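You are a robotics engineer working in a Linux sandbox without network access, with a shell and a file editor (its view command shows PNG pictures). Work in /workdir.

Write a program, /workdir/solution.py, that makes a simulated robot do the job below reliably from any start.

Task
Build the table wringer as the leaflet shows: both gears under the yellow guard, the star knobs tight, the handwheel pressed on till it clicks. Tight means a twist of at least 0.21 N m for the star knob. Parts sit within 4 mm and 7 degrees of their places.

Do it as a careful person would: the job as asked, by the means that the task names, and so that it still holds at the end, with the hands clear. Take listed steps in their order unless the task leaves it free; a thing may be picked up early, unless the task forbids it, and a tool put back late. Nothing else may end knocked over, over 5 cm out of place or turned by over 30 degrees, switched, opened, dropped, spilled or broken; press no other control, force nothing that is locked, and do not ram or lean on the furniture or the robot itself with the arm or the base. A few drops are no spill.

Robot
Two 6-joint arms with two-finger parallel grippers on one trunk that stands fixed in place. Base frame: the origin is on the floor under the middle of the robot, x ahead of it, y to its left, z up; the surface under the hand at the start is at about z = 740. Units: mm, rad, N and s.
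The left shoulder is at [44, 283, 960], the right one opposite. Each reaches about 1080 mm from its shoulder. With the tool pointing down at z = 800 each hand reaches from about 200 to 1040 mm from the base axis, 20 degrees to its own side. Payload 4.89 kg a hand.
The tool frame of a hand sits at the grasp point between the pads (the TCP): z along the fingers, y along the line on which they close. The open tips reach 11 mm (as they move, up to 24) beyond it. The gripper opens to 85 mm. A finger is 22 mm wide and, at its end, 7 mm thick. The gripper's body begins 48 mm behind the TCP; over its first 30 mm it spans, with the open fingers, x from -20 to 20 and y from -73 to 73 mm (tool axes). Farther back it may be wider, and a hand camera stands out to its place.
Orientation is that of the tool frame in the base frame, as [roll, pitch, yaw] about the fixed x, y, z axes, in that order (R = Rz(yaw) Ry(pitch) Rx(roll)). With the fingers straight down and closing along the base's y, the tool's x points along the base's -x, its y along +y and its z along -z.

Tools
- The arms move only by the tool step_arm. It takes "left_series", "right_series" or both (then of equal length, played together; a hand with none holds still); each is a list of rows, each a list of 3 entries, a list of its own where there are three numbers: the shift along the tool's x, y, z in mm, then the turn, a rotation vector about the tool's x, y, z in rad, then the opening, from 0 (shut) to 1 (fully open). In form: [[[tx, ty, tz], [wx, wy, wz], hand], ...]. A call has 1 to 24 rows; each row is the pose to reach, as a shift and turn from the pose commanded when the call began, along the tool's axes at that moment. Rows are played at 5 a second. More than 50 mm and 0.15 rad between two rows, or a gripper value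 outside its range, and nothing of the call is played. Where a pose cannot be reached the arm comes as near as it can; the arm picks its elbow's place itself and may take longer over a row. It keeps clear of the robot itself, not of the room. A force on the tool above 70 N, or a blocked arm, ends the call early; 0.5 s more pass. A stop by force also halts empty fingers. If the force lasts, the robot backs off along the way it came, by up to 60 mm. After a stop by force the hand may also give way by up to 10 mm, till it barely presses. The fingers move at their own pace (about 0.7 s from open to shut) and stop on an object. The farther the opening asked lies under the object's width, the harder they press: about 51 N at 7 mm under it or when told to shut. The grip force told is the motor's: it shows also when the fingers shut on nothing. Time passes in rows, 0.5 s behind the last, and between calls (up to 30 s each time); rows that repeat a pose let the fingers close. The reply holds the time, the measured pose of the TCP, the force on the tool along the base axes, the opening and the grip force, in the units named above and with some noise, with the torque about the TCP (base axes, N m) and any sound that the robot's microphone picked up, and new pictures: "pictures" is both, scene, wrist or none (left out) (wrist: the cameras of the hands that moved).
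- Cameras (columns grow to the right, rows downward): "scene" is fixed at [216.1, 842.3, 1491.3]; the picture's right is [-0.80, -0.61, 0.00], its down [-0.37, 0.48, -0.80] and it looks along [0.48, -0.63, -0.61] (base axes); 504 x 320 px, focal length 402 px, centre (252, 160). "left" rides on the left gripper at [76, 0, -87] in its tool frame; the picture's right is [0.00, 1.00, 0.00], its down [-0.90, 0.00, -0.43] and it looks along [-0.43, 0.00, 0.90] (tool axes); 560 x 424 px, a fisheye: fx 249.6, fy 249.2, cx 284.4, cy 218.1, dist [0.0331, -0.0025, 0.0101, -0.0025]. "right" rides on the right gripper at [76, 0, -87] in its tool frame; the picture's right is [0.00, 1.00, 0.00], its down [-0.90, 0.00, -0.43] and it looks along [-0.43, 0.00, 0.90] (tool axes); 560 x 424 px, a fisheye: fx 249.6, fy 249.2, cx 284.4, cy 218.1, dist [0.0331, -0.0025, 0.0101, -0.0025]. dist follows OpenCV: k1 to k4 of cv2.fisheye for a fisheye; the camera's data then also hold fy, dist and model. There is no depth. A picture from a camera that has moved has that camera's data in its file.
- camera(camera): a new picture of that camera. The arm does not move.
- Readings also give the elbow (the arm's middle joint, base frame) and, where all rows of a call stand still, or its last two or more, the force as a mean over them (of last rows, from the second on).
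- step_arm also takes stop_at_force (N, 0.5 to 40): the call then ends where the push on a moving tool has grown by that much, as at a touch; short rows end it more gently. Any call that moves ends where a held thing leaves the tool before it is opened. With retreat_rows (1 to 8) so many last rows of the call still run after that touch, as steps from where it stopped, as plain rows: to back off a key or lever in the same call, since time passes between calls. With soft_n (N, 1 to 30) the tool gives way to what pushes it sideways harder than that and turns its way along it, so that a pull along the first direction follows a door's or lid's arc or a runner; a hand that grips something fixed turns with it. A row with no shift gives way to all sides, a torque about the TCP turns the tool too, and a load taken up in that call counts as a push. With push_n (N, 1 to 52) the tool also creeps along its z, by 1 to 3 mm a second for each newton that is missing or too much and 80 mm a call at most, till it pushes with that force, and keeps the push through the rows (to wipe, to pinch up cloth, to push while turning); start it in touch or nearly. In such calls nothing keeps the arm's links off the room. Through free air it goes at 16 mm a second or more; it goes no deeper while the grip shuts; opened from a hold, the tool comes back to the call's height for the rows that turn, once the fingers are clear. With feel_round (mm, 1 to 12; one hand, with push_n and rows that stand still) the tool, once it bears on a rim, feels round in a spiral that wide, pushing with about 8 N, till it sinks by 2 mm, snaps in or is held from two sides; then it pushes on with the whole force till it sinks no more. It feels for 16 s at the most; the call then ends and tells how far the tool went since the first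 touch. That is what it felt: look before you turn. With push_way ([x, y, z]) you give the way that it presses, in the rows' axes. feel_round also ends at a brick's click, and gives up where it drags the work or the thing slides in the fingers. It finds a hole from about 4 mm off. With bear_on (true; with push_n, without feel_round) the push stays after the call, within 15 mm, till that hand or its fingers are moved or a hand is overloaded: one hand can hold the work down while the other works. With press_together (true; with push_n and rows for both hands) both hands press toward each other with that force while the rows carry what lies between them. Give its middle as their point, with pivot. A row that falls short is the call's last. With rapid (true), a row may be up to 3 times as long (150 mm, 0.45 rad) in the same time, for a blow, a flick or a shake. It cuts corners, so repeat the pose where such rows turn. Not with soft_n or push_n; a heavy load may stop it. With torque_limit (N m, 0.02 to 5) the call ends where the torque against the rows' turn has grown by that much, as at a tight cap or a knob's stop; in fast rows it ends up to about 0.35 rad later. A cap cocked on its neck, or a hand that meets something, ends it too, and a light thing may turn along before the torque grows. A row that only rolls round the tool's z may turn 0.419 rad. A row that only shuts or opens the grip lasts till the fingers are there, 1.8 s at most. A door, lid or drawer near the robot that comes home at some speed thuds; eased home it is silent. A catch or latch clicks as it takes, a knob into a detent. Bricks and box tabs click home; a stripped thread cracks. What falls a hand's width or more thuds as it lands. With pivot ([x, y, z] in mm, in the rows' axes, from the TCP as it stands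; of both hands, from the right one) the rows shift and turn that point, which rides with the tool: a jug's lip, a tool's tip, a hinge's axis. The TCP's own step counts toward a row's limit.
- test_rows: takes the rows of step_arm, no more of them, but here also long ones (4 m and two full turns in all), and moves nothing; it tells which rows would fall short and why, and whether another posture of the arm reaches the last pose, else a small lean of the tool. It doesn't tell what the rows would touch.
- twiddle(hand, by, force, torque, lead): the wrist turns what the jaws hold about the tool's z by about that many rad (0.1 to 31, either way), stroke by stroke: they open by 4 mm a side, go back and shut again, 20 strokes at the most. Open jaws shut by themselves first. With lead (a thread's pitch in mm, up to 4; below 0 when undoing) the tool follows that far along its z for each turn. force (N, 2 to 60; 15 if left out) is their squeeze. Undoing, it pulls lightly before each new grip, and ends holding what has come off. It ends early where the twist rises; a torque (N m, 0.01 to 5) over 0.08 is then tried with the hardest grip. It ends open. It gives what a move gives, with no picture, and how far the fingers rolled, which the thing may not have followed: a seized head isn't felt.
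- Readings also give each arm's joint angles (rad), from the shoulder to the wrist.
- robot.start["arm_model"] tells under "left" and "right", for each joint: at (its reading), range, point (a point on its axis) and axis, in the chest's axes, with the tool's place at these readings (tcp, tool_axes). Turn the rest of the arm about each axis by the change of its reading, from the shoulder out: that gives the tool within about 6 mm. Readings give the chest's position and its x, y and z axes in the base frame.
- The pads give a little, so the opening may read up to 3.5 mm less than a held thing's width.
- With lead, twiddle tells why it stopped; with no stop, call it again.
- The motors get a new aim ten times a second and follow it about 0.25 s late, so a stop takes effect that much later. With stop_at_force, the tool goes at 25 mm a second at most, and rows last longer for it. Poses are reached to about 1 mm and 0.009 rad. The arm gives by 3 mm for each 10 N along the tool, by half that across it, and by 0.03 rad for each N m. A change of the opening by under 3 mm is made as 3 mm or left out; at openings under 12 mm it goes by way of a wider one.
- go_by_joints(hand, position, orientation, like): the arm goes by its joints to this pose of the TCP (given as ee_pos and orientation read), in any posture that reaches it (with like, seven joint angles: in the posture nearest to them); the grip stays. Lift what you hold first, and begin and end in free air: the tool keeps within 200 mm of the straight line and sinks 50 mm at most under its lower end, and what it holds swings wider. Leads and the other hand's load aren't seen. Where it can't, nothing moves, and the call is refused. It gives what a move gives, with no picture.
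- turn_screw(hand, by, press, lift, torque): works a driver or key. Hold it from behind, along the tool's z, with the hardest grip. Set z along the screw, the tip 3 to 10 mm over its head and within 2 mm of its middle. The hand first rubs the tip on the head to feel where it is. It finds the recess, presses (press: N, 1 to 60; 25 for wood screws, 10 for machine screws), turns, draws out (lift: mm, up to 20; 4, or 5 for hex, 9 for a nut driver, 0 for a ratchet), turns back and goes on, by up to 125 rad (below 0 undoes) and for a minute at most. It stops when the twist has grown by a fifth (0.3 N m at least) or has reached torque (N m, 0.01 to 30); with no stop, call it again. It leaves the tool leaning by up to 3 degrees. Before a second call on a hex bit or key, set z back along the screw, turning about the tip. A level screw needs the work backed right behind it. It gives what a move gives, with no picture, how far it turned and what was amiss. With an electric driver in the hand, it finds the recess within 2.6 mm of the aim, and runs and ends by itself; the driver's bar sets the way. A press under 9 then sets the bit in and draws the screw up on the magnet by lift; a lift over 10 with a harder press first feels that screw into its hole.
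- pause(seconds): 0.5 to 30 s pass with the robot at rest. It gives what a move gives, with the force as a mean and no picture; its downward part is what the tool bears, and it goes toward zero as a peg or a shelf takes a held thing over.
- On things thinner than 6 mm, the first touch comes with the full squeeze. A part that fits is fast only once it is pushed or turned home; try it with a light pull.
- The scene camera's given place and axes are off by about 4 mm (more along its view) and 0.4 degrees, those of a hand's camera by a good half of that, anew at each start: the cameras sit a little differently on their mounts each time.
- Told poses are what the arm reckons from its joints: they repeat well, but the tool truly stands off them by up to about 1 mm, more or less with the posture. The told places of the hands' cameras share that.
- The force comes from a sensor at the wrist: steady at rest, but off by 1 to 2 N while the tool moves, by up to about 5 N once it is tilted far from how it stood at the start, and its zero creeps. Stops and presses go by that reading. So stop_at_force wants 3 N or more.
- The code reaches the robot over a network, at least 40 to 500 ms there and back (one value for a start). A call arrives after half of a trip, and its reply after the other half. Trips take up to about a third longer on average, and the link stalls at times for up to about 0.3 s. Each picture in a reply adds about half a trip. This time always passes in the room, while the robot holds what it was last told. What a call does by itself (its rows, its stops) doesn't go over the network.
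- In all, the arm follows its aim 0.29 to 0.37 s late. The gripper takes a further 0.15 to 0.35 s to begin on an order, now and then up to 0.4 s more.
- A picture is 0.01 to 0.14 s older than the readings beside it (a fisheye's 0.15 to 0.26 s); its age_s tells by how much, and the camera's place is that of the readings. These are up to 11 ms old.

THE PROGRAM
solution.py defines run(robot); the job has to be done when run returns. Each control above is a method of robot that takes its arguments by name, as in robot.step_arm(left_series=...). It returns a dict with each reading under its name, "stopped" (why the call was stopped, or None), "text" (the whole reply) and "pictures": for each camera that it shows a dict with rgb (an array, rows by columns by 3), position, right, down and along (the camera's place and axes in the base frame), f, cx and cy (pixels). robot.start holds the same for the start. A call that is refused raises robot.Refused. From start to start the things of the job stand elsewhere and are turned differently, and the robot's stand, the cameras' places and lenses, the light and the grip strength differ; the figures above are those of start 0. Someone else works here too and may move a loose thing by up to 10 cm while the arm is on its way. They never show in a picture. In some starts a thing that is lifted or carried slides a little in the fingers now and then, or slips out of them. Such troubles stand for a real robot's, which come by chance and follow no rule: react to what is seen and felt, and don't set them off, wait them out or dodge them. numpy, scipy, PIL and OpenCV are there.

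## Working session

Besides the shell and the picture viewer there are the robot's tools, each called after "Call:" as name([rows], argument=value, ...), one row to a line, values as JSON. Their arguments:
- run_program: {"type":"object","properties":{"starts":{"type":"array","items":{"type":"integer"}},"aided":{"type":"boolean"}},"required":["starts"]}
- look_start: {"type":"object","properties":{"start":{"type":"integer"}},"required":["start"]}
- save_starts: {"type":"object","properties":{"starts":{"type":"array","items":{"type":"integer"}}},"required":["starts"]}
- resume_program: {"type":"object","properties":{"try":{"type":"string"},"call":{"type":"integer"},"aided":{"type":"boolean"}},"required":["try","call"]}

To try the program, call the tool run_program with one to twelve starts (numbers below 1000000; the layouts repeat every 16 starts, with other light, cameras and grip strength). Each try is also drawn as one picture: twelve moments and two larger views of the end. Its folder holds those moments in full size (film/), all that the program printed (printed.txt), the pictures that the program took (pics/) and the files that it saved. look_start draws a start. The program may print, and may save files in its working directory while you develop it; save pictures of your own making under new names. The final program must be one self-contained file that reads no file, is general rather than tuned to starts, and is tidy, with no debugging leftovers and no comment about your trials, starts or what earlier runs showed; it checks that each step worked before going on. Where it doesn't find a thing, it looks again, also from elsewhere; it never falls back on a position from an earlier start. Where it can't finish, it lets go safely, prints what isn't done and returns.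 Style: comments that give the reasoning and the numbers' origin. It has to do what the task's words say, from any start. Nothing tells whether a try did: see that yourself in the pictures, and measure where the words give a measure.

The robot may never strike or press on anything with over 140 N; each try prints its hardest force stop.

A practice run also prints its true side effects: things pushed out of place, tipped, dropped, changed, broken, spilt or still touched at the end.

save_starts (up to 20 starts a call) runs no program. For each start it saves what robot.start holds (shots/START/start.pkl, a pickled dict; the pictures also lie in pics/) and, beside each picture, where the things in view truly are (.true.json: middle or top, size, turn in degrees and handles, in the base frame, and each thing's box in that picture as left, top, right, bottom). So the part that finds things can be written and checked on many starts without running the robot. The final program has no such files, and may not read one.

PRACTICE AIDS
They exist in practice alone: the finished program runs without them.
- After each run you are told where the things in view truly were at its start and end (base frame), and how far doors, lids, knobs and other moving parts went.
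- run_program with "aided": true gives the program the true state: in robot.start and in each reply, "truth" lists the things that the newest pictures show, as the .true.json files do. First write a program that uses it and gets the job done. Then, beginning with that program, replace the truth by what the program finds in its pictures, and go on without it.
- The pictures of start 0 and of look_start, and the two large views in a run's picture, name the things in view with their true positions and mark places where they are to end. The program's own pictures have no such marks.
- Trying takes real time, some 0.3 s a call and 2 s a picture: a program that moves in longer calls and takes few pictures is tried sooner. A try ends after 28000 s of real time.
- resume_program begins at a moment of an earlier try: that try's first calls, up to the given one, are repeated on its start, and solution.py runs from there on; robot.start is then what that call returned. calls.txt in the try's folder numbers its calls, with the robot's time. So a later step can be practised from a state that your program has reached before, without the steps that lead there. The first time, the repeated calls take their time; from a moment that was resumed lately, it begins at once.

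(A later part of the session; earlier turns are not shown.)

```bash
cd /workdir/dev; cat src/75_bench.py src/80_handling.py
```

```text
# ---------------------------------------------------------------- knowing what stands where

# Share of a part's edges that the pictures show.  On the right part it is 0.5 to 0.95,
# on clutter up to 0.45, on the bare table under 0.15.
SURE, LIKELY, PRESENT = 0.55, 0.45, 0.3
# Places (x, y to the arm's own side) from which the cameras see the whole table: first and second try.
LOOKOUTS = ([(830, 480), (790, 170)], [(640, 560), (660, 300), (850, 320), (680, 40)])
# Large parts of a telling colour first: what they take up is left out when the others are sought.
SEARCH_ORDER = (BLUE, CREAM, BOARD, WHEEL, BAR, GUARD, SPRING, BRONZE, BLACK, KNOB, PAN)


class Bench(Room):
    """Looks for the parts and keeps their poses up to date."""

    def __init__(self, robot):
        super().__init__(robot)
        self.frame = self.rest = None  # the wringer's frame and the rollers' rest

    def loose(self, kind=None):
        return [thing for thing in self.things if isinstance(thing, Part) and thing.seat is None
                and thing is not self.frame and kind in (None, thing.kind)]

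    def besides(self, part):
        return [thing for thing in self.things if thing is not part]

    def place_frame(self, pose):
        self.frame.pose = pose
        for thing in self.things:
            if isinstance(thing, Part) and thing.seat is not None:
                thing.pose = pose @ thing.seat

    def views_from(self, arm, poses):
        """Pictures from those of the tool poses that the empty hand can get to."""
        self.park(self.other(arm))
        arm.asked = FULL_OPENING  # open fingers leave the middle of the picture free
        views = []
        for pose in poses:
            if arm.strain(pose) < np.inf and self.route(arm, pose) is not None:
                self.travel(arm, pose)
                views.append(arm.look())
        return views

    def overview(self, places):
        return [view for arm in self.arms for view in self.views_from(
            arm, [shift(x, -arm.sense * y, TABLE + 290) @ DOWN for x, y in places])]

    def look_closer(self, point, line=0 * X):
        """Two pictures of a point from nearby and from different sides; if may be, along a line."""
        sight = unit([-0.26, 0, 0.97])  # in the tool frame: near the picture's middle, clear of the fingers
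        options = []
        for arm, far, lean, side in itertools.product(
                self.arms, (230, 290, 360), (-15, 0, 20, 40), (-70, -35, 0, 35, 70)):
            pose = (shift(point) @ turn(side * DEG * Z) @ turn(-lean * DEG * Y) @ DOWN
                    @ shift(-CAMERA_AT - far * sight))
            eye, cost = carry(pose, CAMERA_AT), arm.strain(pose) + far / 100 + abs(side) / 200
            # Parts not yet found may stand anywhere; but for the frame none is over 100 mm high.
            if (cost < np.inf and pose[2, 3] > TABLE + 135
                    and self.gaps(arm, arm.joints(pose)[None], FULL_OPENING, alone=True)[0] > ROOMY):
                hidden = any(thing.shape.hides(carry(inv(thing.pose), point[None]),
                                               carry(inv(thing.pose), eye))[0] for thing in self.things)
                options.append((cost + 3 * hidden - 5 * abs(unit(eye - point) @ line), arm, pose, eye))
        views = []
        for _, arm, pose, eye in sorted(options, key=lambda option: option[0]):
            if len(views) < 2 and all(norm(eye - view.eye) > 90 for view in views):
                views += self.views_from(arm, [pose])
        return views

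    def find(self, kind, views):
        """The pose of one more part of a kind.  Further pictures that it takes are added to `views`."""
        inspected, lookouts = [], [LOOKOUTS[1]]
        for _ in range(8):
            fits = [best_fit(kind, guesses, views, self.things)
                    for guesses in patches(kind, shift(kind.rest * Z), views, self.things)]
            doubtful = []
            for pose, found in sorted(fits, key=lambda result: -result[1]):
                middle = carry(pose, kind.shape.middle)
                seen_close = any(norm(middle - point) < 40 for point in inspected)
                if found >= (LIKELY if seen_close and not doubtful else SURE):
                    return self.facing(pose) if kind is GUARD else pose
                if found >= PRESENT and not seen_close:
                    doubtful.append(middle)
            if doubtful:
                inspected.append(doubtful[0])
                views += self.look_closer(doubtful[0])
            elif lookouts:
                views += self.overview(lookouts.pop())
            else:
                break
        raise Trouble(f"no {kind.name} was found")

    def facing(self, pose):
        """The guard's pose or that turned half round: the grey table shows through its open side."""
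        foot, vote = pose[:3, 3], 0
        for view in self.look_closer(foot + 15 * Z, pose[:3, 0]):
            saturation = sample(view.tones, view.pixels(foot[None]))[0, 1]  # 0.9 on a wall, 0.3 inside
            vote += unit(view.eye - foot) @ pose[:3, 0] * (0.65 - saturation)
        return pose if vote >= 0 else pose @ turn(np.pi * Z)

    def calibrate(self, arm):
        """Finds how the camera sits on the hand, from pictures of the frame with the hand turned."""
        side, (x, y, _) = -arm.sense, self.frame.middle
        place = shift(min(x - 50, 810), y + side * 140, TABLE + 225)
        views = self.views_from(arm, [
            place @ turn(-lean * DEG * Y) @ turn(-side * tilt * DEG * X) @ DOWN @ turn(side * roll * DEG * Z)
            for lean, tilt, roll in [(15, 0, -150), (15, 0, -70), (15, 0, 0), (15, 0, 80), (35, 0, 0), (10, 30, 60)]])
        pose, found = fit(FRAME.shape, self.frame.pose, views, FLAT, (8, 6, 4, 3))
        if len(views) >= 3:
            pose, found = fit(FRAME.shape, pose, views, FLAT, (6, 4, 3, 2, 2, 1.5, 1.5), mount=True)
        if found < PRESENT:
            arm.mount = np.eye(4)
            raise Trouble("the frame is not where it was seen")
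        self.frame.pose = pose
        return views

    def survey(self):
        """Finds the frame, all parts and, under them, their stands."""
        self.things = []
        views = self.overview(LOOKOUTS[0])
        self.frame = Part(FRAME, self.find(FRAME, views))
        self.things.append(self.frame)
        for arm in self.right, self.left:
            views += self.calibrate(arm)
        for kind in SEARCH_ORDER:
            for _ in range(kind.count):
                self.things.append(Part(kind, self.find(kind, views)))
            if kind is CREAM:
                self.rest = stand(ROLLER_REST, self.things[-2:])
                self.things.append(self.rest)
            elif kind in (BOARD, WHEEL):
                self.things.append(stand(BOARD_REST if kind is BOARD else WHEEL_REST, self.loose(kind)))
        places = np.vstack([thing.balls[:, :2] for thing in self.things])
        self.area = places.min(0), np.minimum(places.max(0), [1060, np.inf])  # the leaflet stands behind

    def recheck(self):
        """Looks over the table again, and seeks whatever is no longer where it was."""
        views = self.overview(LOOKOUTS[0])
        lost = []
        for part in [self.frame] + self.loose():
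            pose, found = best_fit(part.kind, [part.pose], views, self.besides(part))
            if found >= LIKELY:
                part.pose = pose
            else:
                lost.append(part)
        self.things = [thing for thing in self.things if thing not in lost]
        try:
            while lost:
                lost[0].pose = self.find(lost[0].kind, views)
                self.things.append(lost.pop(0))
        finally:
            self.things += lost
            self.place_frame(self.frame.pose)

    def sight_frame(self, views):
        """Measures the frame anew.  Seen from where the hand works, the arm's own errors drop out."""
        last = on_table(*self.frame.pose[:2, 3], yaw_of(self.frame.pose))

        def measure(offset):
            return fit(FRAME.shape, last @ shift(offset), views, [2, 2, 0.3, 0.001, 0.001, 0.01],
                       (6, 5, 3, 2, 1.5), self.besides(self.frame))

        pose, found = measure(0 * X)
        if found < SURE:  # it may have been pushed farther than the fit looks
            pose, found = max([(pose, found)] + [measure(far * way) for far in (-16, -7, 7, 16) for way in (X, Y)],
                              key=lambda result: result[1])
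        if found < PRESENT:
            raise Trouble("the frame is not where it was")
        self.place_frame(pose)

    def sight_load(self, arm, view):
        """Measures how the part sits between the pads; it may have slid or swung along them."""
        part, pads = arm.load, arm.pose @ shift(12 * Z)
        still = fit(part.shape, part.pose, [view], [1, 0.3, 1, 0.003, 0.02, 0.005], (5, 3, 2, 1.5), axes=pads)
        slid = max((fit(part.shape, pads @ shift(x, 0, z) @ inv(pads) @ part.pose, [view],
                        [3, 0.3, 3, 0.003, 0.1, 0.005], (9, 6, 4, 3, 2, 1.5), axes=pads)
                    for x in (-5, 0, 5) for z in (-3, 0, 5)), key=lambda result: result[1])
        part.pose, found = slid if slid[1] > still[1] + 0.08 else still
        arm.in_hand = inv(arm.pose) @ part.pose
        if found < PRESENT:
            raise Trouble(f"the {part.kind.name} does not sit in the hand as it should")


def stand(shape, parts):
    """The stand on which parts were laid out: midway under them, and turned like them."""
    x, y, _ = np.mean([part.pose[:3, 3] for part in parts], 0)
    return Thing(shape, on_table(x, y, yaw_of(parts[0].pose)))


# ---------------------------------------------------------------- taking and leaving parts

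class Hands(Bench):
    """Takes parts up and puts them down."""

    def take(self, move):
        """Grips a part, after a last look at it, and lifts it."""
        arm, part, grip = move.arm, move.part, move.grip
        self.park(self.other(arm))
        arm.asked = min(FULL_OPENING, grip.opening)
        self.travel(arm, arm.behind(part.pose @ move.tool))
        pose, found = fit(part.shape, part.pose, [arm.look()], [3, 3, 0.3, 0.001, 0.001, 0.05],
                          (8, 6, 4, 3, 2, 1.5), self.besides(part))
        if found < PRESENT or norm(pose[:3, 3] - part.pose[:3, 3]) > 8:
            raise Trouble(f"the {part.kind.name} is not where it was")
        part.pose = part.taken_from = pose
        tool = pose @ move.tool
        arm.line(tool @ shift(-25 * Z))
        arm.line(tool, stop_at_force=10)
        if norm(arm.pose[:3, 3] - tool[:3, 3]) > 4:
            arm.line(arm.behind(tool))
            raise Trouble(f"the fingers met something at the {part.kind.name}")
        arm.grip(grip.width - 8)  # that far under the width they press with their whole force
        if not arm.holds() or abs(arm.opening - grip.width) > 5:
            arm.grip(grip.opening)
            arm.line(arm.behind(tool))
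            raise Trouble(f"the fingers missed the {part.kind.name}")
        # The pads centre and align the part; only the tool's error along them stays.
        error = twist(inv(tool) @ arm.pose) * [1, 0, 1, 0, 1, 0]
        arm.load, arm.in_hand = part, inv(tool @ untwist(error)) @ pose @ turn(grip.skew * Z)
        if not arm.line(shift(LIFT * Z) @ arm.pose):
            raise Trouble(f"the {part.kind.name} did not come up with the hand")

    def let_go(self, arm):
        arm.load = None
        arm.grip(arm.opening + PLAY + 1)
        arm.line(arm.behind(arm.pose))

    def set_down(self, arm, goal):
        """Puts what an arm holds on the table or on a stand."""
        part = arm.load
        self.travel(arm, shift(LIFT * Z) @ goal @ inv(arm.in_hand))
        self.sight_load(arm, arm.look())
        self.lower(arm, goal)
        if abs(part.pose[2, 3] - goal[2, 3]) > 6:
            arm.line(shift(LIFT * Z) @ arm.pose)
            raise Trouble(f"the {part.kind.name} met something as it was put down")
        self.let_go(arm)
        part.pose = on_table(*part.pose[:2, 3], yaw_of(goal), goal[2, 3] - TABLE)

    def lower(self, arm, goal):
        tool = goal @ inv(arm.in_hand)
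        arm.line(shift(12 * Z) @ tool)
        arm.line(shift(-4 * Z) @ tool, 5, stop_at_force=5)

    def fetch(self, kind, goals, prices, way):
        """Takes a loose part in a grip that suits one of the goals, by way of the table if need be."""
        parts = self.loose(kind)
        for _ in range(3):
            move = self.choose(parts, goals, prices, way)
            if move:
                self.take(move)
                return move
            # Rollers and the wheel would not stay where they are put.
            moves = [self.stopover(part, goals, prices, way) for part in parts if not kind.rest]
            moves = [move for move in moves if move]
            if not moves:
                break
            move = min(moves, key=lambda move: move.cost)
            self.take(move)
            self.set_down(move.arm, move.goal)
        raise Trouble(f"no grip brings a {kind.name} to its place")

    def free_hands(self):
        """Puts back whatever is still held, and gets both arms out of the way."""
        for arm in sorted(self.arms, key=lambda arm: arm.load is None):
            part = arm.load
            if part and arm.holds():
                self.travel(arm, shift(LIFT * Z) @ part.taken_from @ inv(arm.in_hand))
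                self.lower(arm, part.taken_from)
            if part:
                self.let_go(arm)
                part.pose = part.taken_from
            self.park(arm)
```

```bash
cd /workdir/dev; sed -n 1,270p src/85_build.py
```

```text
# ---------------------------------------------------------------- the job

# A part that is lowered into the frame: its seat there, from how high over that it comes, from
# how far in front it comes to that height, and how far it may slide down its slot by itself.
Step = collections.namedtuple("Step", "kind seat rise door drops", defaults=(0, (0,)))
STEPS = ([Step(BRONZE, shift(s * POST_X, 0, SILL), 148, drops=(0, 3, 20, 35, 50, 66)) for s in BOTH]
         + [Step(PAN, shift(0, 0, BASE_TOP), 90, 120),  # in over the legs, between the posts
            Step(CREAM, shift(0, 0, 65), 135), Step(BLUE, shift(0, 0, 101), 100)]
         + [Step(BLACK, shift(s * POST_X, 0, 109), 75, drops=(0, 3, 5)) for s in BOTH]
         + [Step(SPRING, shift(s * POST_X, 0, 129), 55) for s in BOTH]
         + [Step(GUARD, shift(-141, 0, 38), 105),
            Step(BAR, shift(0, 0, POST_TOP), 40, 70)])  # from in front, since it hides the studs
KNOB_STEPS = [Step(KNOB, shift(s * POST_X, -s * STUD_Y, 162), 30) for s in BOTH]
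WHEEL_SEAT = shift(149.5, 0, 65)  # against its catch; the click takes it 1.5 mm farther
WHEEL_SEATS = np.array([WHEEL_SEAT @ turn(angle * DEG * X) for angle in range(-100, 101, 10)])

STROKE = 120 * DEG  # of the hand round a stud
PITCH, THREAD = 1.0, 5.5  # the knob goes down 1 mm a turn, and so far in all
TWIST = 0.36  # N m; 0.21 is asked for, and the wrist's reading is good to about 0.05
OVER_KNOBS, OVER_PINS = 205.0, 110.0  # heights at which the far and the near board are carried


def pinches(end, far):
    """Poses, in a board's frame, of a hand whose shut fingertips press on one end; and prices.

    A hand that grips a board has no room beside the rollers.  Leaning outward, these pass
    the posts; leaning back toward the robot, they reach farther.
    """
    poses, prices = [], []
    for out, back in itertools.product(np.array([50, 42, 35, 28]) * DEG, np.array([0, 12]) * DEG):
        along = np.array([-end * np.sin(out), 0, -np.cos(out)])
        pose = shift(-along * tip_reach(0) - 7 * np.array([-end * np.cos(out), 0, np.sin(out)]))
        pose[:3, :3] = np.c_[-Y, np.cross(along, -Y), along]
        poses.append(shift(end * 96.5, 8 if far else -8, 4.5) @ turn(back * X) @ pose)
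        prices.append(2 * (np.cos(out) - 0.6) + back)
    return np.array(poses), np.array(prices)


def poke(point, end):
    """Poses of a hand whose shut fingertips press along the frame's x on a point at one end."""
    tip = shift(-10, 0, -tip_reach(0))  # leaning, it is their upper edge that touches
    return np.array([shift(point) @ turn((1 - end) * np.pi / 2 * Z) @ turn(roll * DEG * X)
                     @ turn((180 + 58) * DEG * Y) @ tip for roll in (0, -20, 20, -40, 40)])


def square(frame):
    """A frame's pose, or that turned half round: with +x to the robot's right and +y away from it."""
    return frame if frame[1, 0] < 0 else frame @ turn(np.pi * Z)


class Builder(Hands):
    """The steps of the leaflet."""

    # ---- the frame

    def awkwardness(self, frames):
        """For poses of the frame, how hard the steps at the edge of the arms' reach would be."""
        bare, total = Thing(FRAME.shape, np.eye(4)), 0
        needs = [(step.kind, step.seat @ step.kind.copies, step.rise)
                 for step in STEPS + KNOB_STEPS if step.kind in (PAN, BLUE, GUARD, BAR, KNOB)]
        for kind, seats, rise in needs + [(WHEEL, WHEEL_SEATS, 0)]:
            lying, least = np.vstack([part.pose @ kind.copies for part in self.loose(kind)]), 9
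            for grip, arm in itertools.product(kind.holds, self.arms):
                tools = seats @ grip.pose
                tools = tools[bare.gaps(carry_balls(tools, hand_balls(round(grip.opening)))).min(1) > 1]
                if grip.fits and len(tools):
                    taking = min(3, effort(arm, lying[None] @ grip.pose).min())  # 3 for a stopover
                    leaving = effort(arm, frames[None, :, None] @ shift(rise * Z) @ tools).min(1)
                    least = np.minimum(least, grip.cost + taking + leaving)
            total = total + least
        over = inv(self.frame.pose) @ square(self.frame.pose) @ shift(0, LEG_Y, OVER_KNOBS)
        for arm in self.arms:
            holds, prices = pinches(arm.sense, True)
            total += (effort(arm, frames[None, :, None] @ over @ holds) + prices).min(1, initial=9)
        return total

    def station(self, stuck):
        """Where the frame is best built up, and the loose parts, none of the stuck, in the way of that."""
        now = self.frame.pose
        straight = yaw_of(now) - yaw_of(square(now)) - np.pi / 2
        poses = np.array([now] + [on_table(x, y, yaw) for x in np.arange(760, 960, 10)
                                  for y in np.arange(-150, 200, 25) for yaw in (straight, yaw_of(now))])
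        costs = self.awkwardness(poses) + norm(poses[:, :3, 3] - now[:3, 3]) / 300
        costs[1:] += 1  # for the trouble of moving it at all
        others, best = self.besides(self.frame), (np.inf, now, [])
        gaps_now = np.array([self.frame.gaps(thing.balls).min() for thing in others])
        movable = np.array([thing in self.loose() and not thing.kind.rest and thing not in stuck for thing in others])
        at_rollers = carry_balls(np.array([roller.pose @ CREAM.holds[0].pose for roller in self.loose(CREAM) + self.loose(BLUE)]),
                                 hand_balls(round(CREAM.holds[0].opening)))  # room for the hand that takes them
        for i in np.argsort(costs):
            if costs[i] >= best[0]:
                break
            swept = [Thing(FRAME.shape, pose) for pose in between(now, poses[i], 30)]
            gaps = np.array([min(frame.gaps(thing.balls).min() for frame in swept) for thing in others])
            met = gaps < np.minimum(gaps_now - 1, np.where(movable, 15, 5))
            cost = costs[i] + met.sum() + min(3, nearness(swept[-1].gaps(at_rollers)))
            if np.all(movable[met]) and cost < best[0]:
                best = cost, poses[i] if i else now, list(itertools.compress(others, met))
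        return best[1:]

    def post_grip(self, arm, frames):
        """The tool's best pose, in the frame, for holding the post on an arm's side while it moves."""
        upright, options = inv(self.frame.pose) @ square(self.frame.pose), []
        # By the near cheek of the post's slot; leaning so far, the palm stays in front of it.
        for grip in grips(X, (arm.sense * POST_X, -15, 110), POST_WIDTH, 0, (40, 50, 60)):
            tool = upright @ grip.pose
            tools = np.vstack([frames @ tool, frames[[0, -1]] @ tool @ shift(-60 * Z)])
            if effort(arm, tools) < np.inf:
                gaps = self.gaps(arm, arm.joints(tools), POST_WIDTH + 20, [self.frame], alone=True)
                options.append((grip.cost + effort(arm, tools) + nearness(gaps), tool))
        cost, tool = min(options, key=lambda option: option[0], default=(np.inf, None))
        if cost == np.inf:
            raise Trouble("the hands cannot get at the frame's posts")
        return tool

    def make_way(self):
        """Chooses a place for the frame and moves the parts that lie in its way there."""
        stuck = []
        goal, in_the_way = self.station(stuck)
        while in_the_way:
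            part = max(in_the_way, key=lambda part: norm(part.shape.size))  # room is scarce
            swept = [Thing(FRAME.shape, pose) for pose in between(self.frame.pose, goal, 30)]
            move = self.choose([part], *self.free_spots(part, swept), UP, fitting=False)
            if move:
                self.take(move)
                self.set_down(move.arm, move.goal)
                in_the_way.remove(part)
            else:
                stuck.append(part)
                goal, in_the_way = self.station(stuck)
        return goal

    def bring_frame(self):
        """Slides the bare frame, by its two posts, to where all its seats are within reach."""
        goal = self.make_way()
        if goal is self.frame.pose:
            return
        frames = np.vstack([[self.frame.pose], between(self.frame.pose, goal, 30)])
        holds = [self.post_grip(arm, frames) for arm in self.arms]
        for arm in self.arms:
            self.park(arm)
        for arm, hold in zip(self.arms, holds):
            arm.asked = POST_WIDTH + 20
            self.travel(arm, self.frame.pose @ hold @ shift(-60 * Z))
        self.sight_frame([arm.look() for arm in self.arms])
        start = on_table(*self.frame.pose[:2, 3], yaw_of(self.frame.pose))
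        try:
            if not self.both([between(arm.pose, start @ hold, count=4) for arm, hold in zip(self.arms, holds)],
                             POST_WIDTH + 20, stop_at_force=12):
                raise Trouble("the fingers met something at the frame's posts")
            self.both([[arm.pose] for arm in self.arms], 0)
            if not all(arm.holds() for arm in self.arms):
                raise Trouble("the fingers missed the frame's posts")
            self.both([between(start, goal, 10, 0.03) @ hold for hold in holds], 0)
            reached = np.mean([arm.pose @ inv(hold) for arm, hold in zip(self.arms, holds)], 0)
            self.place_frame(on_table(*reached[:2, 3], yaw_of(reached)))
        finally:
            self.both([[arm.pose] for arm in self.arms], POST_WIDTH + 20)
            self.both([between(arm.pose, arm.pose @ shift(-60 * Z), count=3) for arm in self.arms], POST_WIDTH + 20)
        self.sight_frame([arm.look() for arm in self.arms])
        if norm(self.frame.pose[:2, 3] - goal[:2, 3]) > 20:  # it lags by about a tenth of the way
            raise Trouble("the frame did not slide along")

    # ---- parts that go in from above

    def bring_over(self, arm, place, offset):
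        """Carries a part to an offset from its place in the frame, and measures both there."""
        self.travel(arm, shift(offset) @ self.frame.pose @ place @ inv(arm.in_hand))
        view = arm.look()
        self.sight_load(arm, view)
        self.sight_frame([view])

    def slide_in(self, arm, place, offset, slack):
        """Moves a part from an offset straight to its place; says whether it got within the slack."""
        goal, way = self.frame.pose @ place, -offset / norm(offset)
        tool = goal @ inv(arm.in_hand)

        def to_go():
            return (goal[:3, 3] - arm.load.pose[:3, 3]) @ way

        arm.line(shift(offset) @ tool)
        arm.line(shift(offset + 6 * way) @ tool)  # after a short move the tool stands truest
        arm.line(shift(1.5 * way) @ tool, 10, stop_at_force=10)
        for _ in range(4):  # it bears on a rim or rubs: feel for the way in, then go on straight
            before = to_go()
            if before < slack:
                break
            arm.push(way, 10, 2, feel_round=4)
            if to_go() > before - 1.5:
                break
            if to_go() > slack:
                arm.line(shift((to_go() + 1.5) * way) @ arm.pose, 10, stop_at_force=10)
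        if to_go() < slack:
            return True
        arm.line(shift(-way * (norm(offset) - to_go())) @ arm.pose, 10)
        return False

    def enter(self, arm, place, offset, door=0 * Z, slack=2.5):
        """Brings a held part to its place in the frame, measuring anew whenever it does not go in."""
        for _ in range(3):
            self.bring_over(arm, place, offset + door)
            if self.slide_in(arm, place, offset, slack):
                return
            arm.line(shift(door) @ arm.pose)
        raise Trouble(f"the {arm.load.kind.name} does not go in")

    def check_seat(self, part, seat, views):
        """Sees that a part which was let go sits on its seat, and counts it as built in."""
        part.seat = seat
        self.place_frame(self.frame.pose)
        pose, found = fit(part.shape, part.pose, views, [2, 2, 2, 0.01, 0.01, 0.01], (5, 3, 2, 1.5),
                          self.besides(part))

    def insert(self, step):
        drops = np.repeat(step.drops, len(step.kind.copies))
        goals = np.array([shift(drop * Z) @ self.frame.pose @ step.seat @ copy
                          for drop in step.drops for copy in step.kind.copies])
        door = -step.door * square(self.frame.pose)[:3, 1]
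        ways = np.repeat(way_through(step.rise * Z, step.rise * Z + door)[:, None], len(goals), 1)
        ways[..., 2, 3] = np.maximum(0, ways[..., 2, 3] - drops)
        move = self.fetch(step.kind, goals, drops / 40, ways)
        place = inv(self.frame.pose) @ move.goal
        drop = place[2, 3] - step.seat[2, 3]
        self.enter(move.arm, place, (step.rise - drop) * Z, door)
        self.let_go(move.arm)
        self.check_seat(move.part, shift(-drop * Z) @ place, [move.arm.look()])

    # ---- the star knobs

    def fit_knob(self, step):
        seat = self.frame.pose @ step.seat
        way = np.vstack([way_through(step.rise * Z),
                         [about(seat[:3, 3], turn(-angle * Z)) for angle in np.linspace(0, STROKE, 5)]])
        move = self.fetch(KNOB, seat @ KNOB.copies, 0, way)
        arm, knob = move.arm, move.part
        place = inv(self.frame.pose) @ move.goal
        self.enter(arm, shift(THREAD * Z) @ place, (step.rise - THREAD) * Z)
        arm.push(-Z, 6)  # so that the thread takes
        arm.load, knob.seat = None, place
        try:
            self.tighten(arm, knob.pose[:3, 3])
        finally:
            self.let_go(arm)
        self.check_seat(knob, place, [arm.look()])

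    def tighten(self, arm, axis):
        """Screws a knob down by strokes round its stud; unlike the wrist's roll, they allow a leaning hand."""
        first, turned, running = arm.pose, 0.0, []

        def tool(angle):
            sunk = min(THREAD, turned * PITCH / (2 * np.pi))
            return shift(-sunk * Z) @ about(axis, turn(-angle * Z)) @ first

        def torque():
            return arm.moment[2] + np.cross((arm.pose[:3, 3] - axis) / 1000, arm.force)[2]

        def stroke(opening, angles):
            arm.asked = opening
            if not arm.play([arm.pose] + [tool(angle) for angle in angles], rapid=True):
                raise Trouble(f"the hand was stopped at the star knob: {arm.stopped}")

        angles = np.linspace(0, STROKE, 7)
        for _ in range(32):  # 18 strokes bring it down
            stroke(KNOB_WIDTH - 2, [*angles[1:], STROKE])  # so light a grip slips before harm is done
            turned += STROKE
            running.append(torque())
            stroke(KNOB_WIDTH + 10, angles[-2::-1])
            if running[-1] > np.median(running) + 0.13 or len(running) > 21:
```

```bash
cd /workdir/dev; sed -n 270,520p src/85_build.py; cat dbg.py
```

```text
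            if running[-1] > np.median(running) + 0.13 or len(running) > 21:
                arm.play([arm.pose] * 3)
                zero = torque()
                arm.grip(0)
                for _ in range(14):
                    arm.play([about(axis, turn(-0.025 * Z)) @ arm.pose] * 3)
                    if torque() - zero >= TWIST:
                        return
                stroke(KNOB_WIDTH + 10, [0])
        raise Trouble("the star knob does not get tight")

    # ---- the feed boards

    def pinch_for(self, arm, spots, seat, far):
        """For poses of a board, the best way for an arm to pinch it there and at its seat, and the cost."""
        def cost(pose, hold, height):
            tools = np.vstack([way_through(height * Z), way_through(20 * (arm.sense * pose[:3, 0] + Z))]) @ pose @ hold
            if effort(arm, tools) == np.inf:
                return np.inf
            return effort(arm, tools) + nearness(self.gaps(arm, arm.joints(tools), 0, self.loose(BOARD), alone=True))

        holds, prices = pinches(arm.sense, far)
        prices += [cost(seat, hold, (OVER_KNOBS if far else OVER_PINS) - LEG_TOP) for hold in holds]
        costs = np.array([[price + cost(spot, hold, 60) for hold, price in zip(holds, prices)] for spot in spots])
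        return holds[costs.argmin(1)], costs.min(1)

    def lay_on_rest(self, seat, far):
        """Brings a board to the rollers' rest, now empty, where both hands get at its ends."""
        rest = square(self.rest.pose)
        for board in self.loose(BOARD):
            if norm(board.pose[:2, 3] - rest[:2, 3]) < 60:  # left there by an earlier try
                return board
        # A board lies firmly on two neighbouring ribs of each rail; these pairs are 32.5 mm apart.
        spots = np.array([rest @ shift(0, (a + b) / 2, 13.5) @ turn(np.arctan2(b - a, 138) * Z) @ shift(along * X)
                          for a, b in itertools.product((-32.5, 0, 32.5), repeat=2) for along in (-22, 0, 22)])
        prices = (norm(spots[:, :3, 3] - rest[:3, 3]) / 100
                  + sum(self.pinch_for(arm, spots, seat, far)[1] for arm in self.arms))
        move = self.fetch(BOARD, (spots[:, None] @ BOARD.copies).reshape(-1, 4, 4), np.repeat(prices, 2), UP)
        self.set_down(move.arm, move.goal)
        return move.part

    def fit_board(self, far):
        seat = square(self.frame.pose) @ shift(0, LEG_Y if far else -LEG_Y, LEG_TOP)
        board = self.lay_on_rest(seat, far)
        board.pose = square(board.pose)
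        holds = [self.pinch_for(arm, [board.pose], seat, far)[0][0] for arm in self.arms]
        seat, height = inv(self.frame.pose) @ seat, OVER_KNOBS if far else OVER_PINS
        for arm, hold in sorted(zip(self.arms, holds), key=lambda pair: pair[0].pose[2, 3]):
            arm.asked = 0
            self.travel(arm, board.pose @ shift(arm.sense * 20, 0, 20) @ hold)
        board.pose, found = fit(board.shape, board.pose, [arm.look() for arm in self.arms],
                                [3, 3, 1, 0.002, 0.002, 0.03], (8, 6, 4, 3, 2, 1.5), self.besides(board))
        if found < LIKELY:
            raise Trouble("the feed board is not where it was put")
        pair = Pair(self, board, holds)
        try:
            pair.close()
            pair.carry(self.frame.pose @ seat @ shift(0, 2 if far else -2, 32), height)
            pair.thread(seat)
        except Trouble:
            pair.put_back(height)
            raise
        finally:
            pair.open()
        self.check_seat(board, seat, [arm.look() for arm in self.arms])
        for arm in self.arms:
            self.park(arm)

    # ---- the handwheel

    def hang_wheel(self):
        """Slides the wheel onto its shaft; turned by 50 degrees or so, the hand clears the post."""
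        out = self.frame.pose[:3, 0]
        move = self.fetch(WHEEL, self.frame.pose @ WHEEL_SEATS, 0, way_through(45 * out))
        place = inv(self.frame.pose) @ move.goal
        for arm in self.arms:
            arm.clicks = 0
        self.enter(move.arm, place, 28 * out, 17 * out, slack=4)
        self.let_go(move.arm)
        self.check_seat(move.part, place, [move.arm.look()])

    def touch(self, arm, point, end):
        """Brings an arm's shut fingertips, along the frame's x, against a point at one end of it."""
        out, shut = end * self.frame.pose[:3, 0], Grip(np.eye(4), 0, 0, False, 0)
        cost, tool = self.access(arm, None, shut, shift(12 * out) @ self.frame.pose @ poke(point, end), 0,
                                 way_through(30 * out))
        if tool is None:
            raise Trouble("the hands cannot get at both ends of the frame")
        arm.asked = 0
        self.travel(arm, shift(30 * out) @ tool)
        arm.line(tool)
        if arm.line(shift(-18 * out) @ tool, 4, stop_at_force=5):
            arm.line(shift(30 * out) @ tool)
            raise Trouble("the fingertips did not meet the wringer")

    def press_wheel(self):
        """One hand backs the frame, which would slide at about 40 N; the other presses on the hub."""
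        out = self.frame.pose[:3, 0]
        backing, pressing = self.arms if out[1] < 0 else self.arms[::-1]
        if any(arm.clicks for arm in self.arms):
            return
        self.park(backing)
        self.touch(pressing, carry(WHEEL_SEAT, 6.7 * X), 1)
        try:
            self.touch(backing, (-157.5, 0, 32), -1)
            for force in (16, 23, 30, 37, 44, 51):
                pressing.push(-out, force)
                if pressing.clicks:
                    return
            raise Trouble("the handwheel does not click")
        finally:
            for arm, end in (pressing, 1), (backing, -1):
                arm.line(shift(40 * end * out) @ arm.pose)

    # ---- all of it

    def attempt(self, job):
        """Does one step.  After a mishap it frees the hands, looks over the table and tries again."""
        for number in range(5):
            try:
                if number:
                    self.free_hands()
                    if self.area:
                        self.recheck()
                job()
                return True
            except (Trouble, self.robot.Refused) as trouble:
                print("Trouble:", trouble)
        return False

    def jobs(self):
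        return ([("finding the parts", self.survey), ("placing the frame", self.bring_frame)]
                + [(step.kind.name, functools.partial(self.insert, step)) for step in STEPS]
                + [(step.kind.name, functools.partial(self.fit_knob, step)) for step in KNOB_STEPS]
                + [("far feed board", functools.partial(self.fit_board, True)),
                   ("near feed board", functools.partial(self.fit_board, False)),
                   ("handwheel", self.hang_wheel), ("pressing the handwheel on", self.press_wheel)])


class Pair:
    """Both hands, with a board between their shut fingertips."""

    def __init__(self, bench, board, holds):
        self.bench, self.arms, self.board = bench, bench.arms, board
        self.start, self.holds = board.pose, holds
        self.in_hands = [inv(hold) for hold in holds]
        self.holes = [arm.sense * LEG_X * X for arm in self.arms]

    def points(self):
        """Where the board's two holes are, each by the reckoning of the arm next to it."""
        return np.array([carry(arm.pose @ in_hand, hole)
                         for arm, in_hand, hole in zip(self.arms, self.in_hands, self.holes)])

    def pressing(self):
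        left, right = self.points()
        return norm(right - left) > 2 * LEG_X - 10 and all(
            arm.sense * arm.force @ unit(right - left) > 3 for arm in self.arms)

    def press(self, ways):
        self.bench.both(ways, 0, press_together=True, push_n=12)

    def close(self):
        self.bench.both([between(arm.pose, self.start @ shift(arm.sense * 6 * X) @ hold, count=3)
                         for arm, hold in zip(self.arms, self.holds)], 0)
        for _ in range(2):  # a call closes the hands by some 7 mm each
            self.press([[arm.pose] * 2 for arm in self.arms])
        if not self.pressing():
            raise Trouble("the hands did not meet the feed board")
        excess = norm(np.subtract(*self.points())) - 2 * LEG_X  # of the fingertips' model over the truth
        self.in_hands = [in_hand @ shift(-arm.sense * excess / 2 * X) for arm, in_hand in zip(self.arms, self.in_hands)]

    def move(self, targets, step=25.0):
        """Takes the two holes to two points, with the hands moving as one body."""
        now = self.points()
        start = shift(now.mean(0))
        end = shift(targets.mean(0)) @ turn(np.cross(unit(now[1] - now[0]), unit(targets[1] - targets[0])))
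        way = between(start, end, step, 0.05)
        self.press([np.vstack([way, [end]]) @ inv(start) @ arm.pose for arm in self.arms])
        self.board.pose = self.arms[0].pose @ self.in_hands[0]
        if not self.pressing():
            raise Trouble("the feed board fell from between the hands")

    def carry(self, goal, height):
        """Up to a height over the table, across, and down to a pose."""
        targets = carry(goal, np.array(self.holes))
        for points in self.points(), targets:
            self.move(np.c_[points[:, :2], [TABLE + height] * 2])
            self.sight()
        self.move(targets)

    def sight(self):
        """Measures, for each hand, how the board lies before it; gives the pictures."""
        views, others = [arm.look() for arm in self.arms], self.bench.besides(self.board)
        for i, (arm, view) in enumerate(zip(self.arms, views)):
            guess = arm.pose @ self.in_hands[i]
            pose, found = fit(self.board.shape, guess, [view], [1.5, 1.5, 1.5, 0.05, 0.02, 0.02],
                              (6, 4, 3, 2, 1.5), others, axes=guess @ shift(arm.sense * 90, 0, 4))
            if found >= PRESENT:
                self.in_hands[i], self.board.pose = inv(arm.pose) @ pose, pose
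        return views

    def thread(self, seat):
        """Lowers the board over the pins of its two legs."""
        for nudge in (0, 0), (0, 1.5), (0, -1.5), (1.5, 0), (-1.5, 0):
            pins = []
            for view, hole in zip(self.sight(), self.holes):
                self.bench.sight_frame([view])
                pins.append(carry(self.bench.frame.pose @ seat, hole + [*nudge, 0]))
            pins = np.array(pins)
            self.move(pins + 16 * Z)
            self.move(pins + 14 * Z)  # the pins stand 11 mm high
            before = [arm.force[2] for arm in self.arms]
            self.move(pins + 7 * Z, 3)
            if all(arm.force[2] - zero < 4 for arm, zero in zip(self.arms, before)):
                self.move(pins - Z, 3)
                return
            self.move(pins + 32 * Z)
        raise Trouble("the feed board does not go over its pins")

    def put_back(self, height):
        if self.pressing():
            self.carry(self.start, height)
        self.board.pose = self.start

    def open(self):
        left, right = self.points()
        self.bench.both([between(arm.pose, shift(18 * (arm.sense * unit(right - left) + Z)) @ arm.pose, count=3)
                         for arm in self.arms], 0)


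def run(robot):
    builder = Builder(robot)
    jobs = builder.jobs()
    while jobs and builder.attempt(jobs[0][1]):
        print("Done:", jobs.pop(0)[0])
    builder.attempt(builder.free_hands)
    if jobs:
        print("Not done:", ", ".join(name for name, _ in jobs))

# ======================= development hooks (not part of the final program)
import pickle,sys,time,traceback
NAMES={'black pressure block':BLACK,'drip pan':PAN,'star knob':KNOB,'red spring':SPRING,'yellow gear guard':GUARD,'blue roller':BLUE,'bronze bearing block':BRONZE,'top bar':BAR,'feed board':BOARD,'cream roller':CREAM,'wringer frame':FRAME}
KINDS={k.name:k for k in list(NAMES.values())+[WHEEL]}
np.set_printoptions(precision=2,suppress=True,linewidth=200)
def from_truth(t):
    k=NAMES[t['name']]; yaw=t['yaw']*DEG-(np.pi/2 if 'roller' in t['name'] else 0)
    P=on_table(*t['centre'][:2],yaw,k.rest); return Part(k,P@shift(-k.shape.middle*[1,1,0]))
def six(T): s=twist(T); return np.r_[s[:3],s[3:]/DEG].round(1).tolist()
ROOM=[]; TR=[None]
def log(*a):
    if TR[0] is None: TR[0]=open('trace.txt','w')
    print(*a,file=TR[0],flush=True)
class Logged:
    def __init__(s,r): s.r=r; s.start=r.start; s.n=0; s.t=0; s.Refused=r.Refused; s.truth=r.start.get('truth')
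    def __getattr__(s,k):
        f=getattr(s.r,k)
        def g(**a):
            s.n+=1; o=f(**a); s.t=o.get('t',s.t); s.truth=o.get('truth',s.truth)
            if k=='camera': return o
            sides=[x for x in('left','right') if x+'_series' in a or a.get('hand')==x]
            opt=' '.join(f'{x[0]}{len(v)}' if 'series' in x else f'{x}={v}' for x,v in a.items() if x!='push_way')
            fr=sys._getframe(1); names=[]
            while fr and len(names)<2:
                if fr.f_code.co_name not in('play_together','play','line','both','press','w'): names.append(fr.f_code.co_name)
                fr=fr.f_back
            extra={x:v for x,v in o.items() if not x.startswith(('left_','right_','left joint','right joint','chest','pictures','truth','text','stopped','taken')) and x!='t'}
            log(f"  {s.n} t={s.t} {'<'.join(names)} {opt} "+' '.join(f"p={o[x+'_ee_pos']} f={o[x+'_contact_force']} o={o[x+'_opening']} g={o[x+'_gripper_force']}"+(f" m={o[x+'_moment']}" if 'tighten' in names else '') for x in sides)+(f" STOP={str(o.get('stopped'))[:150]}" if o.get('stopped') else '')+(f' EXTRA={extra}' if extra else ''))
            return o
        return g
VIEWLOG=[]
_look=Arm.look
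def look(arm):
    v=_look(arm); v.call=arm.robot.n
    VIEWLOG.append(dict(call=v.call,side=arm.side,tool=v.tool,opening=v.opening,mount=arm.mount,load=arm.load.kind.name if arm.load else None,in_hand=arm.in_hand,things=[(t.kind.name,t.pose) for t in ROOM[0].things if isinstance(t,Part)] if ROOM else []))
    pickle.dump(VIEWLOG,open('views.pkl','wb')); return v
Arm.look=look
_fit=fit
def fit(shape,pose,views,*a,**k):
    P,f=_fit(shape,pose,views,*a,**k); who=sys._getframe(1).f_code.co_name
    if who not in('<genexpr>','best_fit') and ROOM:
        log(f" FIT {who} {[x.name for x in KINDS.values() if x.shape is shape][0]} {[v.call for v in views]} {f:.2f} d={six(inv(pose)@P)}")
    return P,f
def wrap(cls,name,after):
    f=getattr(cls,name)
    def w(s,*a,**k):
        r=f(s,*a,**k); after(s,r,*a); return r
    setattr(cls,name,w)
def _move(s,m,*a):
    if m: T=m.goal@inv(m.part.pose@turn(m.grip.skew*Z))@m.part.pose@m.tool; log(f" MOVE {m.part.kind.name} {m.arm.side} cost {m.cost:.1f} from {six(m.part.pose)} to {six(m.goal)} leans {np.degrees(np.arccos(-(m.part.pose@m.tool)[2,2])):.0f} {np.degrees(np.arccos(-T[2,2])):.0f} skew {m.grip.skew/DEG:.0f}")
_take=Hands.take
def take(s,m): _move(s,m); return _take(s,m)
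Hands.take=take
wrap(Bench,'find',lambda s,r,k,v:log(f' FOUND {k.name} {six(r)} views {len(v)}'))
wrap(Builder,'station',lambda s,r,*a:log(f' STATION {six(s.frame.pose)} -> {six(r[0])} clear {[p.kind.name for p in r[1]]}'))
wrap(Builder,'slide_in',lambda s,r,arm,place,*a:log(f' SLIDE {arm.load.kind.name} {r} {six(inv(s.frame.pose@place)@arm.load.pose)}'))
def _seat(s,r,part,*a):
    for t in s.robot.truth or []:
        if NAMES.get(t['name'],WHEEL if t['name']=='red handwheel' else None) is part.kind and norm(t['centre']-part.middle)<60: log(f" TRUTH {t['name']} {carry(inv(s.frame.pose),np.array(t['centre']))-carry(part.seat,part.shape.middle)} tilt {t['tilt']}")
wrap(Builder,'check_seat',_seat)
class _P(pickle.Pickler):
    def persistent_id(s,o):
        if isinstance(o,type) and globals().get(o.__name__) is o: return 'c'+o.__name__
        if isinstance(o,Kind): return 'k'+o.name
        if isinstance(o,Logged): return 'robot'
        for k in KINDS.values():
            if o is k.shape: return 's'+k.name
def checkpoint(room):
    with open(f'state{room.robot.n}.pkl','wb') as f: _P(f).dump(room)
def restore(robot,run,n):
    robot=Logged(robot); robot.n=n
    class U(pickle.Unpickler):
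        def persistent_load(s,i): return robot if i=='robot' else globals()[i[1:]] if i[0]=='c' else KINDS[i[1:]] if i[0]=='k' else KINDS[i[1:]].shape
    room=U(open(f'/workdir/runs/{run}/state{n}.pkl','rb')).load(); ROOM.append(room); return room
_init=Trouble.__init__
def _tinit(s,*a): _init(s,*a); log('TROUBLE',*a)
Trouble.__init__=_tinit
RESUME=None; LAST=99
def run(robot):
    if RESUME: b=restore(robot,*RESUME)
    else: b=Builder(Logged(robot)); b.done=0; ROOM.append(b)
    jobs=b.jobs(); t0=time.process_time()
    while b.done<min(LAST,len(jobs)):
        log('JOB',b.done,jobs[b.done][0],'call',b.robot.n,'t',b.robot.t,'cpu',round(time.process_time()-t0)); checkpoint(b)
        if not b.attempt(jobs[b.done][1]): print('Not done:',jobs[b.done][0],'call',b.robot.n); break
        b.done+=1
    b.attempt(b.free_hands); print('jobs done',b.done,'of',len(jobs))
```

```bash
cd /workdir/dev; cat mock.py; echo -----; cat ex.py; echo -----; cat t.py; echo ----; cat ed.py; echo ---; cat tr.py; echo ---; cat vw.py
```

```text
# kinematic stand-in for the robot with perfect sight: tests the planning only
import sys,pickle,os; sys.path.insert(0,'/workdir')
import solution as S, numpy as np
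from solution import *
from scipy.spatial.transform import Rotation
from lay import things
WH={}
class Mock:
    Refused=ZeroDivisionError
    def __init__(s,start): s.start=pickle.load(open(f'/workdir/shots/{start}/start.pkl','rb')); s.start['truth']=[]; s.t=0
    def step_arm(s,**k):
        o=dict(stopped=None,text='')
        for a in S.ROOM[0].arms:
            rows=k.get(a.side+'_series'); P=a.pose
            if rows:
                assert len(rows)<=24; last=a.pose; n=len(rows)
                for r in rows:
                    P=a.pose@untwist(np.r_[r[0],r[1]]); d=twist(inv(last)@P); last=P
                    m=3 if k.get("rapid") else 1; assert norm(d[:3])<=50*m and norm(d[3:])<=.15*m,d
                    if np.isnan(a.joints(P)).any(): log('UNREACHABLE',a.side,six(P))
                    elif 'press_together' in k or sys._getframe(3).f_code.co_name=='both':
                        g=S.ROOM[0].gaps(a,a.joints(P)[None],a.asked,S.ROOM[0].loose(BOARD)+[S.ROOM[0].frame]*(not S.ROOM[0].done>2),alone=True)[0]
                        if g<4: log('GAP',a.side,round(g,1),six(P))
            op=a.asked
            fr=sys._getframe(1)
            while fr:
                if fr.f_code.co_name in('take','_take') and 'grip' in fr.f_locals: a.width=fr.f_locals['grip'].width
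                if fr.f_code.co_name=='bring_frame' and 'holds' in fr.f_locals: a.width=13
                if fr.f_code.co_name=='touch' and k.get('stop_at_force'): o['stopped']='touch'
                if fr.f_code.co_name=='press_wheel' and k.get('push_n',0)>25: o['heard']='snap'
                fr=fr.f_back
            if a.asked==0 and S.ROOM[0].done>2: a.width=0
            if op<getattr(a,"width",0): op=a.width
            o.update({a.side+'_ee_pos':P[:3,3].round(1).tolist(),a.side+'_orientation':Rotation.from_matrix(P[:3,:3]).as_euler('xyz').tolist(),a.side+'_contact_force':[0,0,0],a.side+'_moment':[0,0,0],a.side+'_opening':op,a.side+'_gripper_force':50})
        s.t+=.2*n+1; o['t']=round(s.t,1)
        return o
class V: call=0
Arm.look=lambda a:V()
S.fit=lambda shape,pose,*a,**k:(pose,.8)
Pair.pressing=lambda s:True
def tighten(s,arm,axis):
    for a in np.linspace(0,STROKE,7):
        if np.isnan(arm.joints(about(axis,turn(-a*Z))@arm.pose)).any(): log('UNREACHABLE stroke')
Builder.tighten=tighten
def survey(s):
    s.things=[from_truth(t) for t in things(START) if t['name'] in NAMES]; s.frame=[t for t in s.things if t.kind is FRAME][0]
    s.things.append(Part(WHEEL,pickle.load(open('/workdir/dev/wheels.pkl','rb'))[START]))
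    s.rest=stand(ROLLER_REST,s.loose(BLUE)+s.loose(CREAM)); s.things+=[s.rest,stand(BOARD_REST,s.loose(BOARD)),stand(WHEEL_REST,s.loose(WHEEL))]
    p=np.vstack([t.balls[:,:2] for t in s.things]); s.area=p.min(0),np.minimum(p.max(0),[1060,np.inf])
Builder.survey=survey
def attempt(s,job):
    try: job(); return True
    except Trouble as t: print('   TROUBLE',t); return False
Builder.attempt=attempt
if __name__=='__main__':
    import time
    for START in map(int,sys.argv[1:]):
        os.makedirs(f'/tmp/m{START}',exist_ok=True); os.chdir(f'/tmp/m{START}'); S.ROOM.clear(); S.TR[0]=None; t0=time.time(); S.run(Mock(START))
        L=open('trace.txt').read().splitlines(); import re
        print(START,*[l for l in L if 'STATION' in l],f'{time.time()-t0:.0f}s t={S.ROOM[0].robot.t}')
        print('    ',' '.join(f"{m[1].replace('star ','').replace('feed ','')[:4]}:{m[2][0]}{m[3]}/{m[4]}"+(f"d{float(m[0].split('to [')[1].split(',')[2])-776:.0f}" if 'bronze' in m[1] else '') for m in (re.search(r'MOVE (.*) (left|right) cost (\S+) .* leans \d+ (\d+).*',l) for l in L) if m))
        for l in [l for l in L if l.startswith(('UNREACH','GAP'))][:4]: print('    ',l)
        sys.stdout.flush()
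-----
# helpers to look into the mock's last checkpoint of a layout
import mock,sys,os,glob
from mock import *
import re
def load(n,job=-1):
    mock.START=n; path=f'/tmp/m{n}/state%s.pkl'%re.findall(r'JOB .* call (\d+)',open(f'/tmp/m{n}/trace.txt').read())[job]
    os.makedirs('/tmp/m',exist_ok=True); os.chdir('/tmp/m'); S.ROOM.clear()
    robot=Logged(Mock(n))
    class U(pickle.Unpickler):
        def persistent_load(s,i): return robot if i=='robot' else getattr(S,i[1:]) if i[0]=='c' else KINDS[i[1:]] if i[0]=='k' else KINDS[i[1:]].shape
    b=U(open(path,'rb')).load(); S.ROOM.append(b); return b
def nm(t): return getattr(getattr(t,'kind',None),'name','stand')
def why(b,arm,tools,opening,ignore=(),loaded=False):
    J=arm.joints(np.reshape(tools,(-1,4,4)))
    if np.isnan(J).any(): return 'unreachable'
    B=arm.balls(J,opening,loaded); H=hand_balls(round(opening)); out=[]
    for t in b.things+['table']:
        if t in ignore or t is arm.load: continue
        g=(B[...,2]-B[...,3]-TABLE+2) if t=='table' else t.gaps(B); g=g+3*(B[...,3]<6.5); i=np.unravel_index(g.argmin(),g.shape)
        out.append((float(round(g.min(),1)),t if t=='table' else nm(t),H[i[1]].round().tolist() if i[1]<len(H) else f'link{i[1]-len(H)}'))
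    return sorted(out)[:2],'elbow %.2f'%J[:,2].min()
def plot(b,extra=()):
    im=np.full((700,1300,3),255,np.uint8); px=lambda p:np.c_[650-p[:,1],1200-p[:,0]].round().astype(np.int32)
    for t in sorted(b.things,key=lambda t:t.middle[2]):
        for p in t.shape.solids: cv2.polylines(im,[cv2.convexHull(px(carry(t.pose,p.corners)))],True,(0,0,0),1)
        cv2.putText(im,nm(t)[:6],tuple(px(t.middle[None])[0].tolist()),0,.4,(255,0,0))
    for x in range(600,1200,100): cv2.putText(im,str(x),(0,1200-x),0,.4,(0,0,255))
    for y in range(-600,601,100): cv2.putText(im,str(y),(650-y,695),0,.4,(0,0,255))
    return im
-----
from ex import *
import time
ims=[]
for n in (5,1,8):
    b=load(n,15); F=b.frame.pose; ims.append(plot(b)[50:650,200:1100])
    seat = square(F) @ shift(0, LEG_Y, LEG_TOP)
    for arm in b.arms:
        holds,prices=pinches(arm.sense,True)
        for h,p in zip(holds,prices):
            tools = np.vstack([way_through((OVER_KNOBS-LEG_TOP) * Z), way_through(20 * (arm.sense * seat[:3, 0] + Z))]) @ seat @ h
            print(n,arm.side,round(p,2),why(b,arm,tools,0,b.loose(BOARD)))
cv2.imwrite('/workdir/view/a.png',np.vstack([np.hstack(ims[:2]),np.hstack([ims[2],ims[2]*0])]))
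----
def sub(p,a,b):
    p='/workdir/dev/'+p; s=open(p).read(); assert s.count(a)>=1,(p,a); open(p,'w').write(s.replace(a,b))
def cut(p,a,b,new):
    p='/workdir/dev/'+p; s=open(p).read(); i=s.index(a); j=s.index(b,i); open(p,'w').write(s[:i]+new+s[j:])
BASE,SHAPES,HAND,VIEW,ARM,PARTS,SEARCH,ROOM,BENCH,HANDS,BUILD=['src/'+n+'.py' for n in '10_base 20_shapes 30_hand 40_view 50_arm 60_parts 65_search 70_room 75_bench 80_handling 85_build'.split()]
---
# tr.py run first last : the calls in a range, compactly
import sys,re
a,b=int(sys.argv[2]),int(sys.argv[3]); n=0; w=int(sys.argv[4]) if len(sys.argv)>4 else 250
for l in open(f'/workdir/runs/{sys.argv[1]}/trace.txt'):
    m=re.match(r'  (\d+) t=',l)
    if m: n=int(m[1])
    if a<=n<=b:
        l=l.strip().replace(', ',' ').replace('press_together=True push_n=','PT').replace('stop_at_force=','sf').replace('STOP=stopped in ','STOP ').replace('the force on the tool changed by as much as was asked','force').replace(' the commanded pose','')
        l=re.sub(r'; now lies.*?( EXTRA|$)',r'\1',l); l=re.sub(r' g=\S+','',l) if len(sys.argv)<6 else l
        print(l[:w])
---
# offline access to logged views of a run:  V=views('012_start13'); draw(V[i],[(shape,pose)])
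import sys,pickle,glob,json; sys.path.insert(0,'/workdir')
from solution import *
from PIL import Image
class FakeArm: pass
def views(run):
    L=pickle.load(open(f'/workdir/runs/{run}/views.pkl','rb'))
    fs=[f for f in sorted(glob.glob(f'/workdir/runs/{run}/pics/*.png'),key=lambda f:int(f.split('/')[-1].split('_')[0])) if 'scene' not in f][-len(L):]
    out=[]
    for l,f in zip(L,fs):
        j=json.load(open(f[:-3]+'json')); j['rgb']=np.array(Image.open(f).convert('RGB'))
        a=FakeArm(); a.pose=l['tool']; a.opening=l['opening']; a.mount=l['mount']; a.side=l['side']
        v=View(j,a); v.log=l; v.call=l['call']; v.file=f; out.append(v)
    return out
def draw(v,items=(),z=2,rot=True,g=.8):
    a=cv2.resize((255*(v.rgb/255.)**g).astype(np.uint8),None,fx=z,fy=z,interpolation=cv2.INTER_CUBIC)
    for sh,P in items:
        s=sh.outline(carry(inv(P),v.eye)); px=(v.pixels(carry(P,sh.points[s]))+.5)*z-.5
        for p in px.round().astype(int):
            if 0<=p[0]<a.shape[1] and 0<=p[1]<a.shape[0]: a[p[1],p[0]]=(255,0,255)
    return a[::-1,::-1] if rot else a
def grid(ims,n):
    h=max(i.shape[0] for i in ims); w=max(i.shape[1] for i in ims)
    W=np.zeros((h*((len(ims)+n-1)//n),w*n,3),np.uint8)
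    for k,i in enumerate(ims): W[h*(k//n):h*(k//n)+i.shape[0],w*(k%n):w*(k%n)+i.shape[1]]=i if i.ndim==3 else i[...,None]
    return W
def save(a,n='a'): Image.fromarray(np.ascontiguousarray(a)).save(f'/workdir/view/{n}.png')
if __name__=='__main__':
    V=views(sys.argv[1]); cs=[int(c) for c in sys.argv[2].split(',')] if len(sys.argv)>2 else [v.call for v in V]
    print([v.call for v in V]); z=float(sys.argv[3]) if len(sys.argv)>3 else 1
    ims=[]
    for v in V:
        if v.call in cs:
            a=draw(v,[(KINDS[n].shape,P) for n,P in v.log['things']] if len(sys.argv)>4 else [],z).copy(); cv2.putText(a,str(v.call),(5,20),0,.7,(255,255,0),2); ims.append(a)
    save(grid(ims,int(3.4/z)))
```

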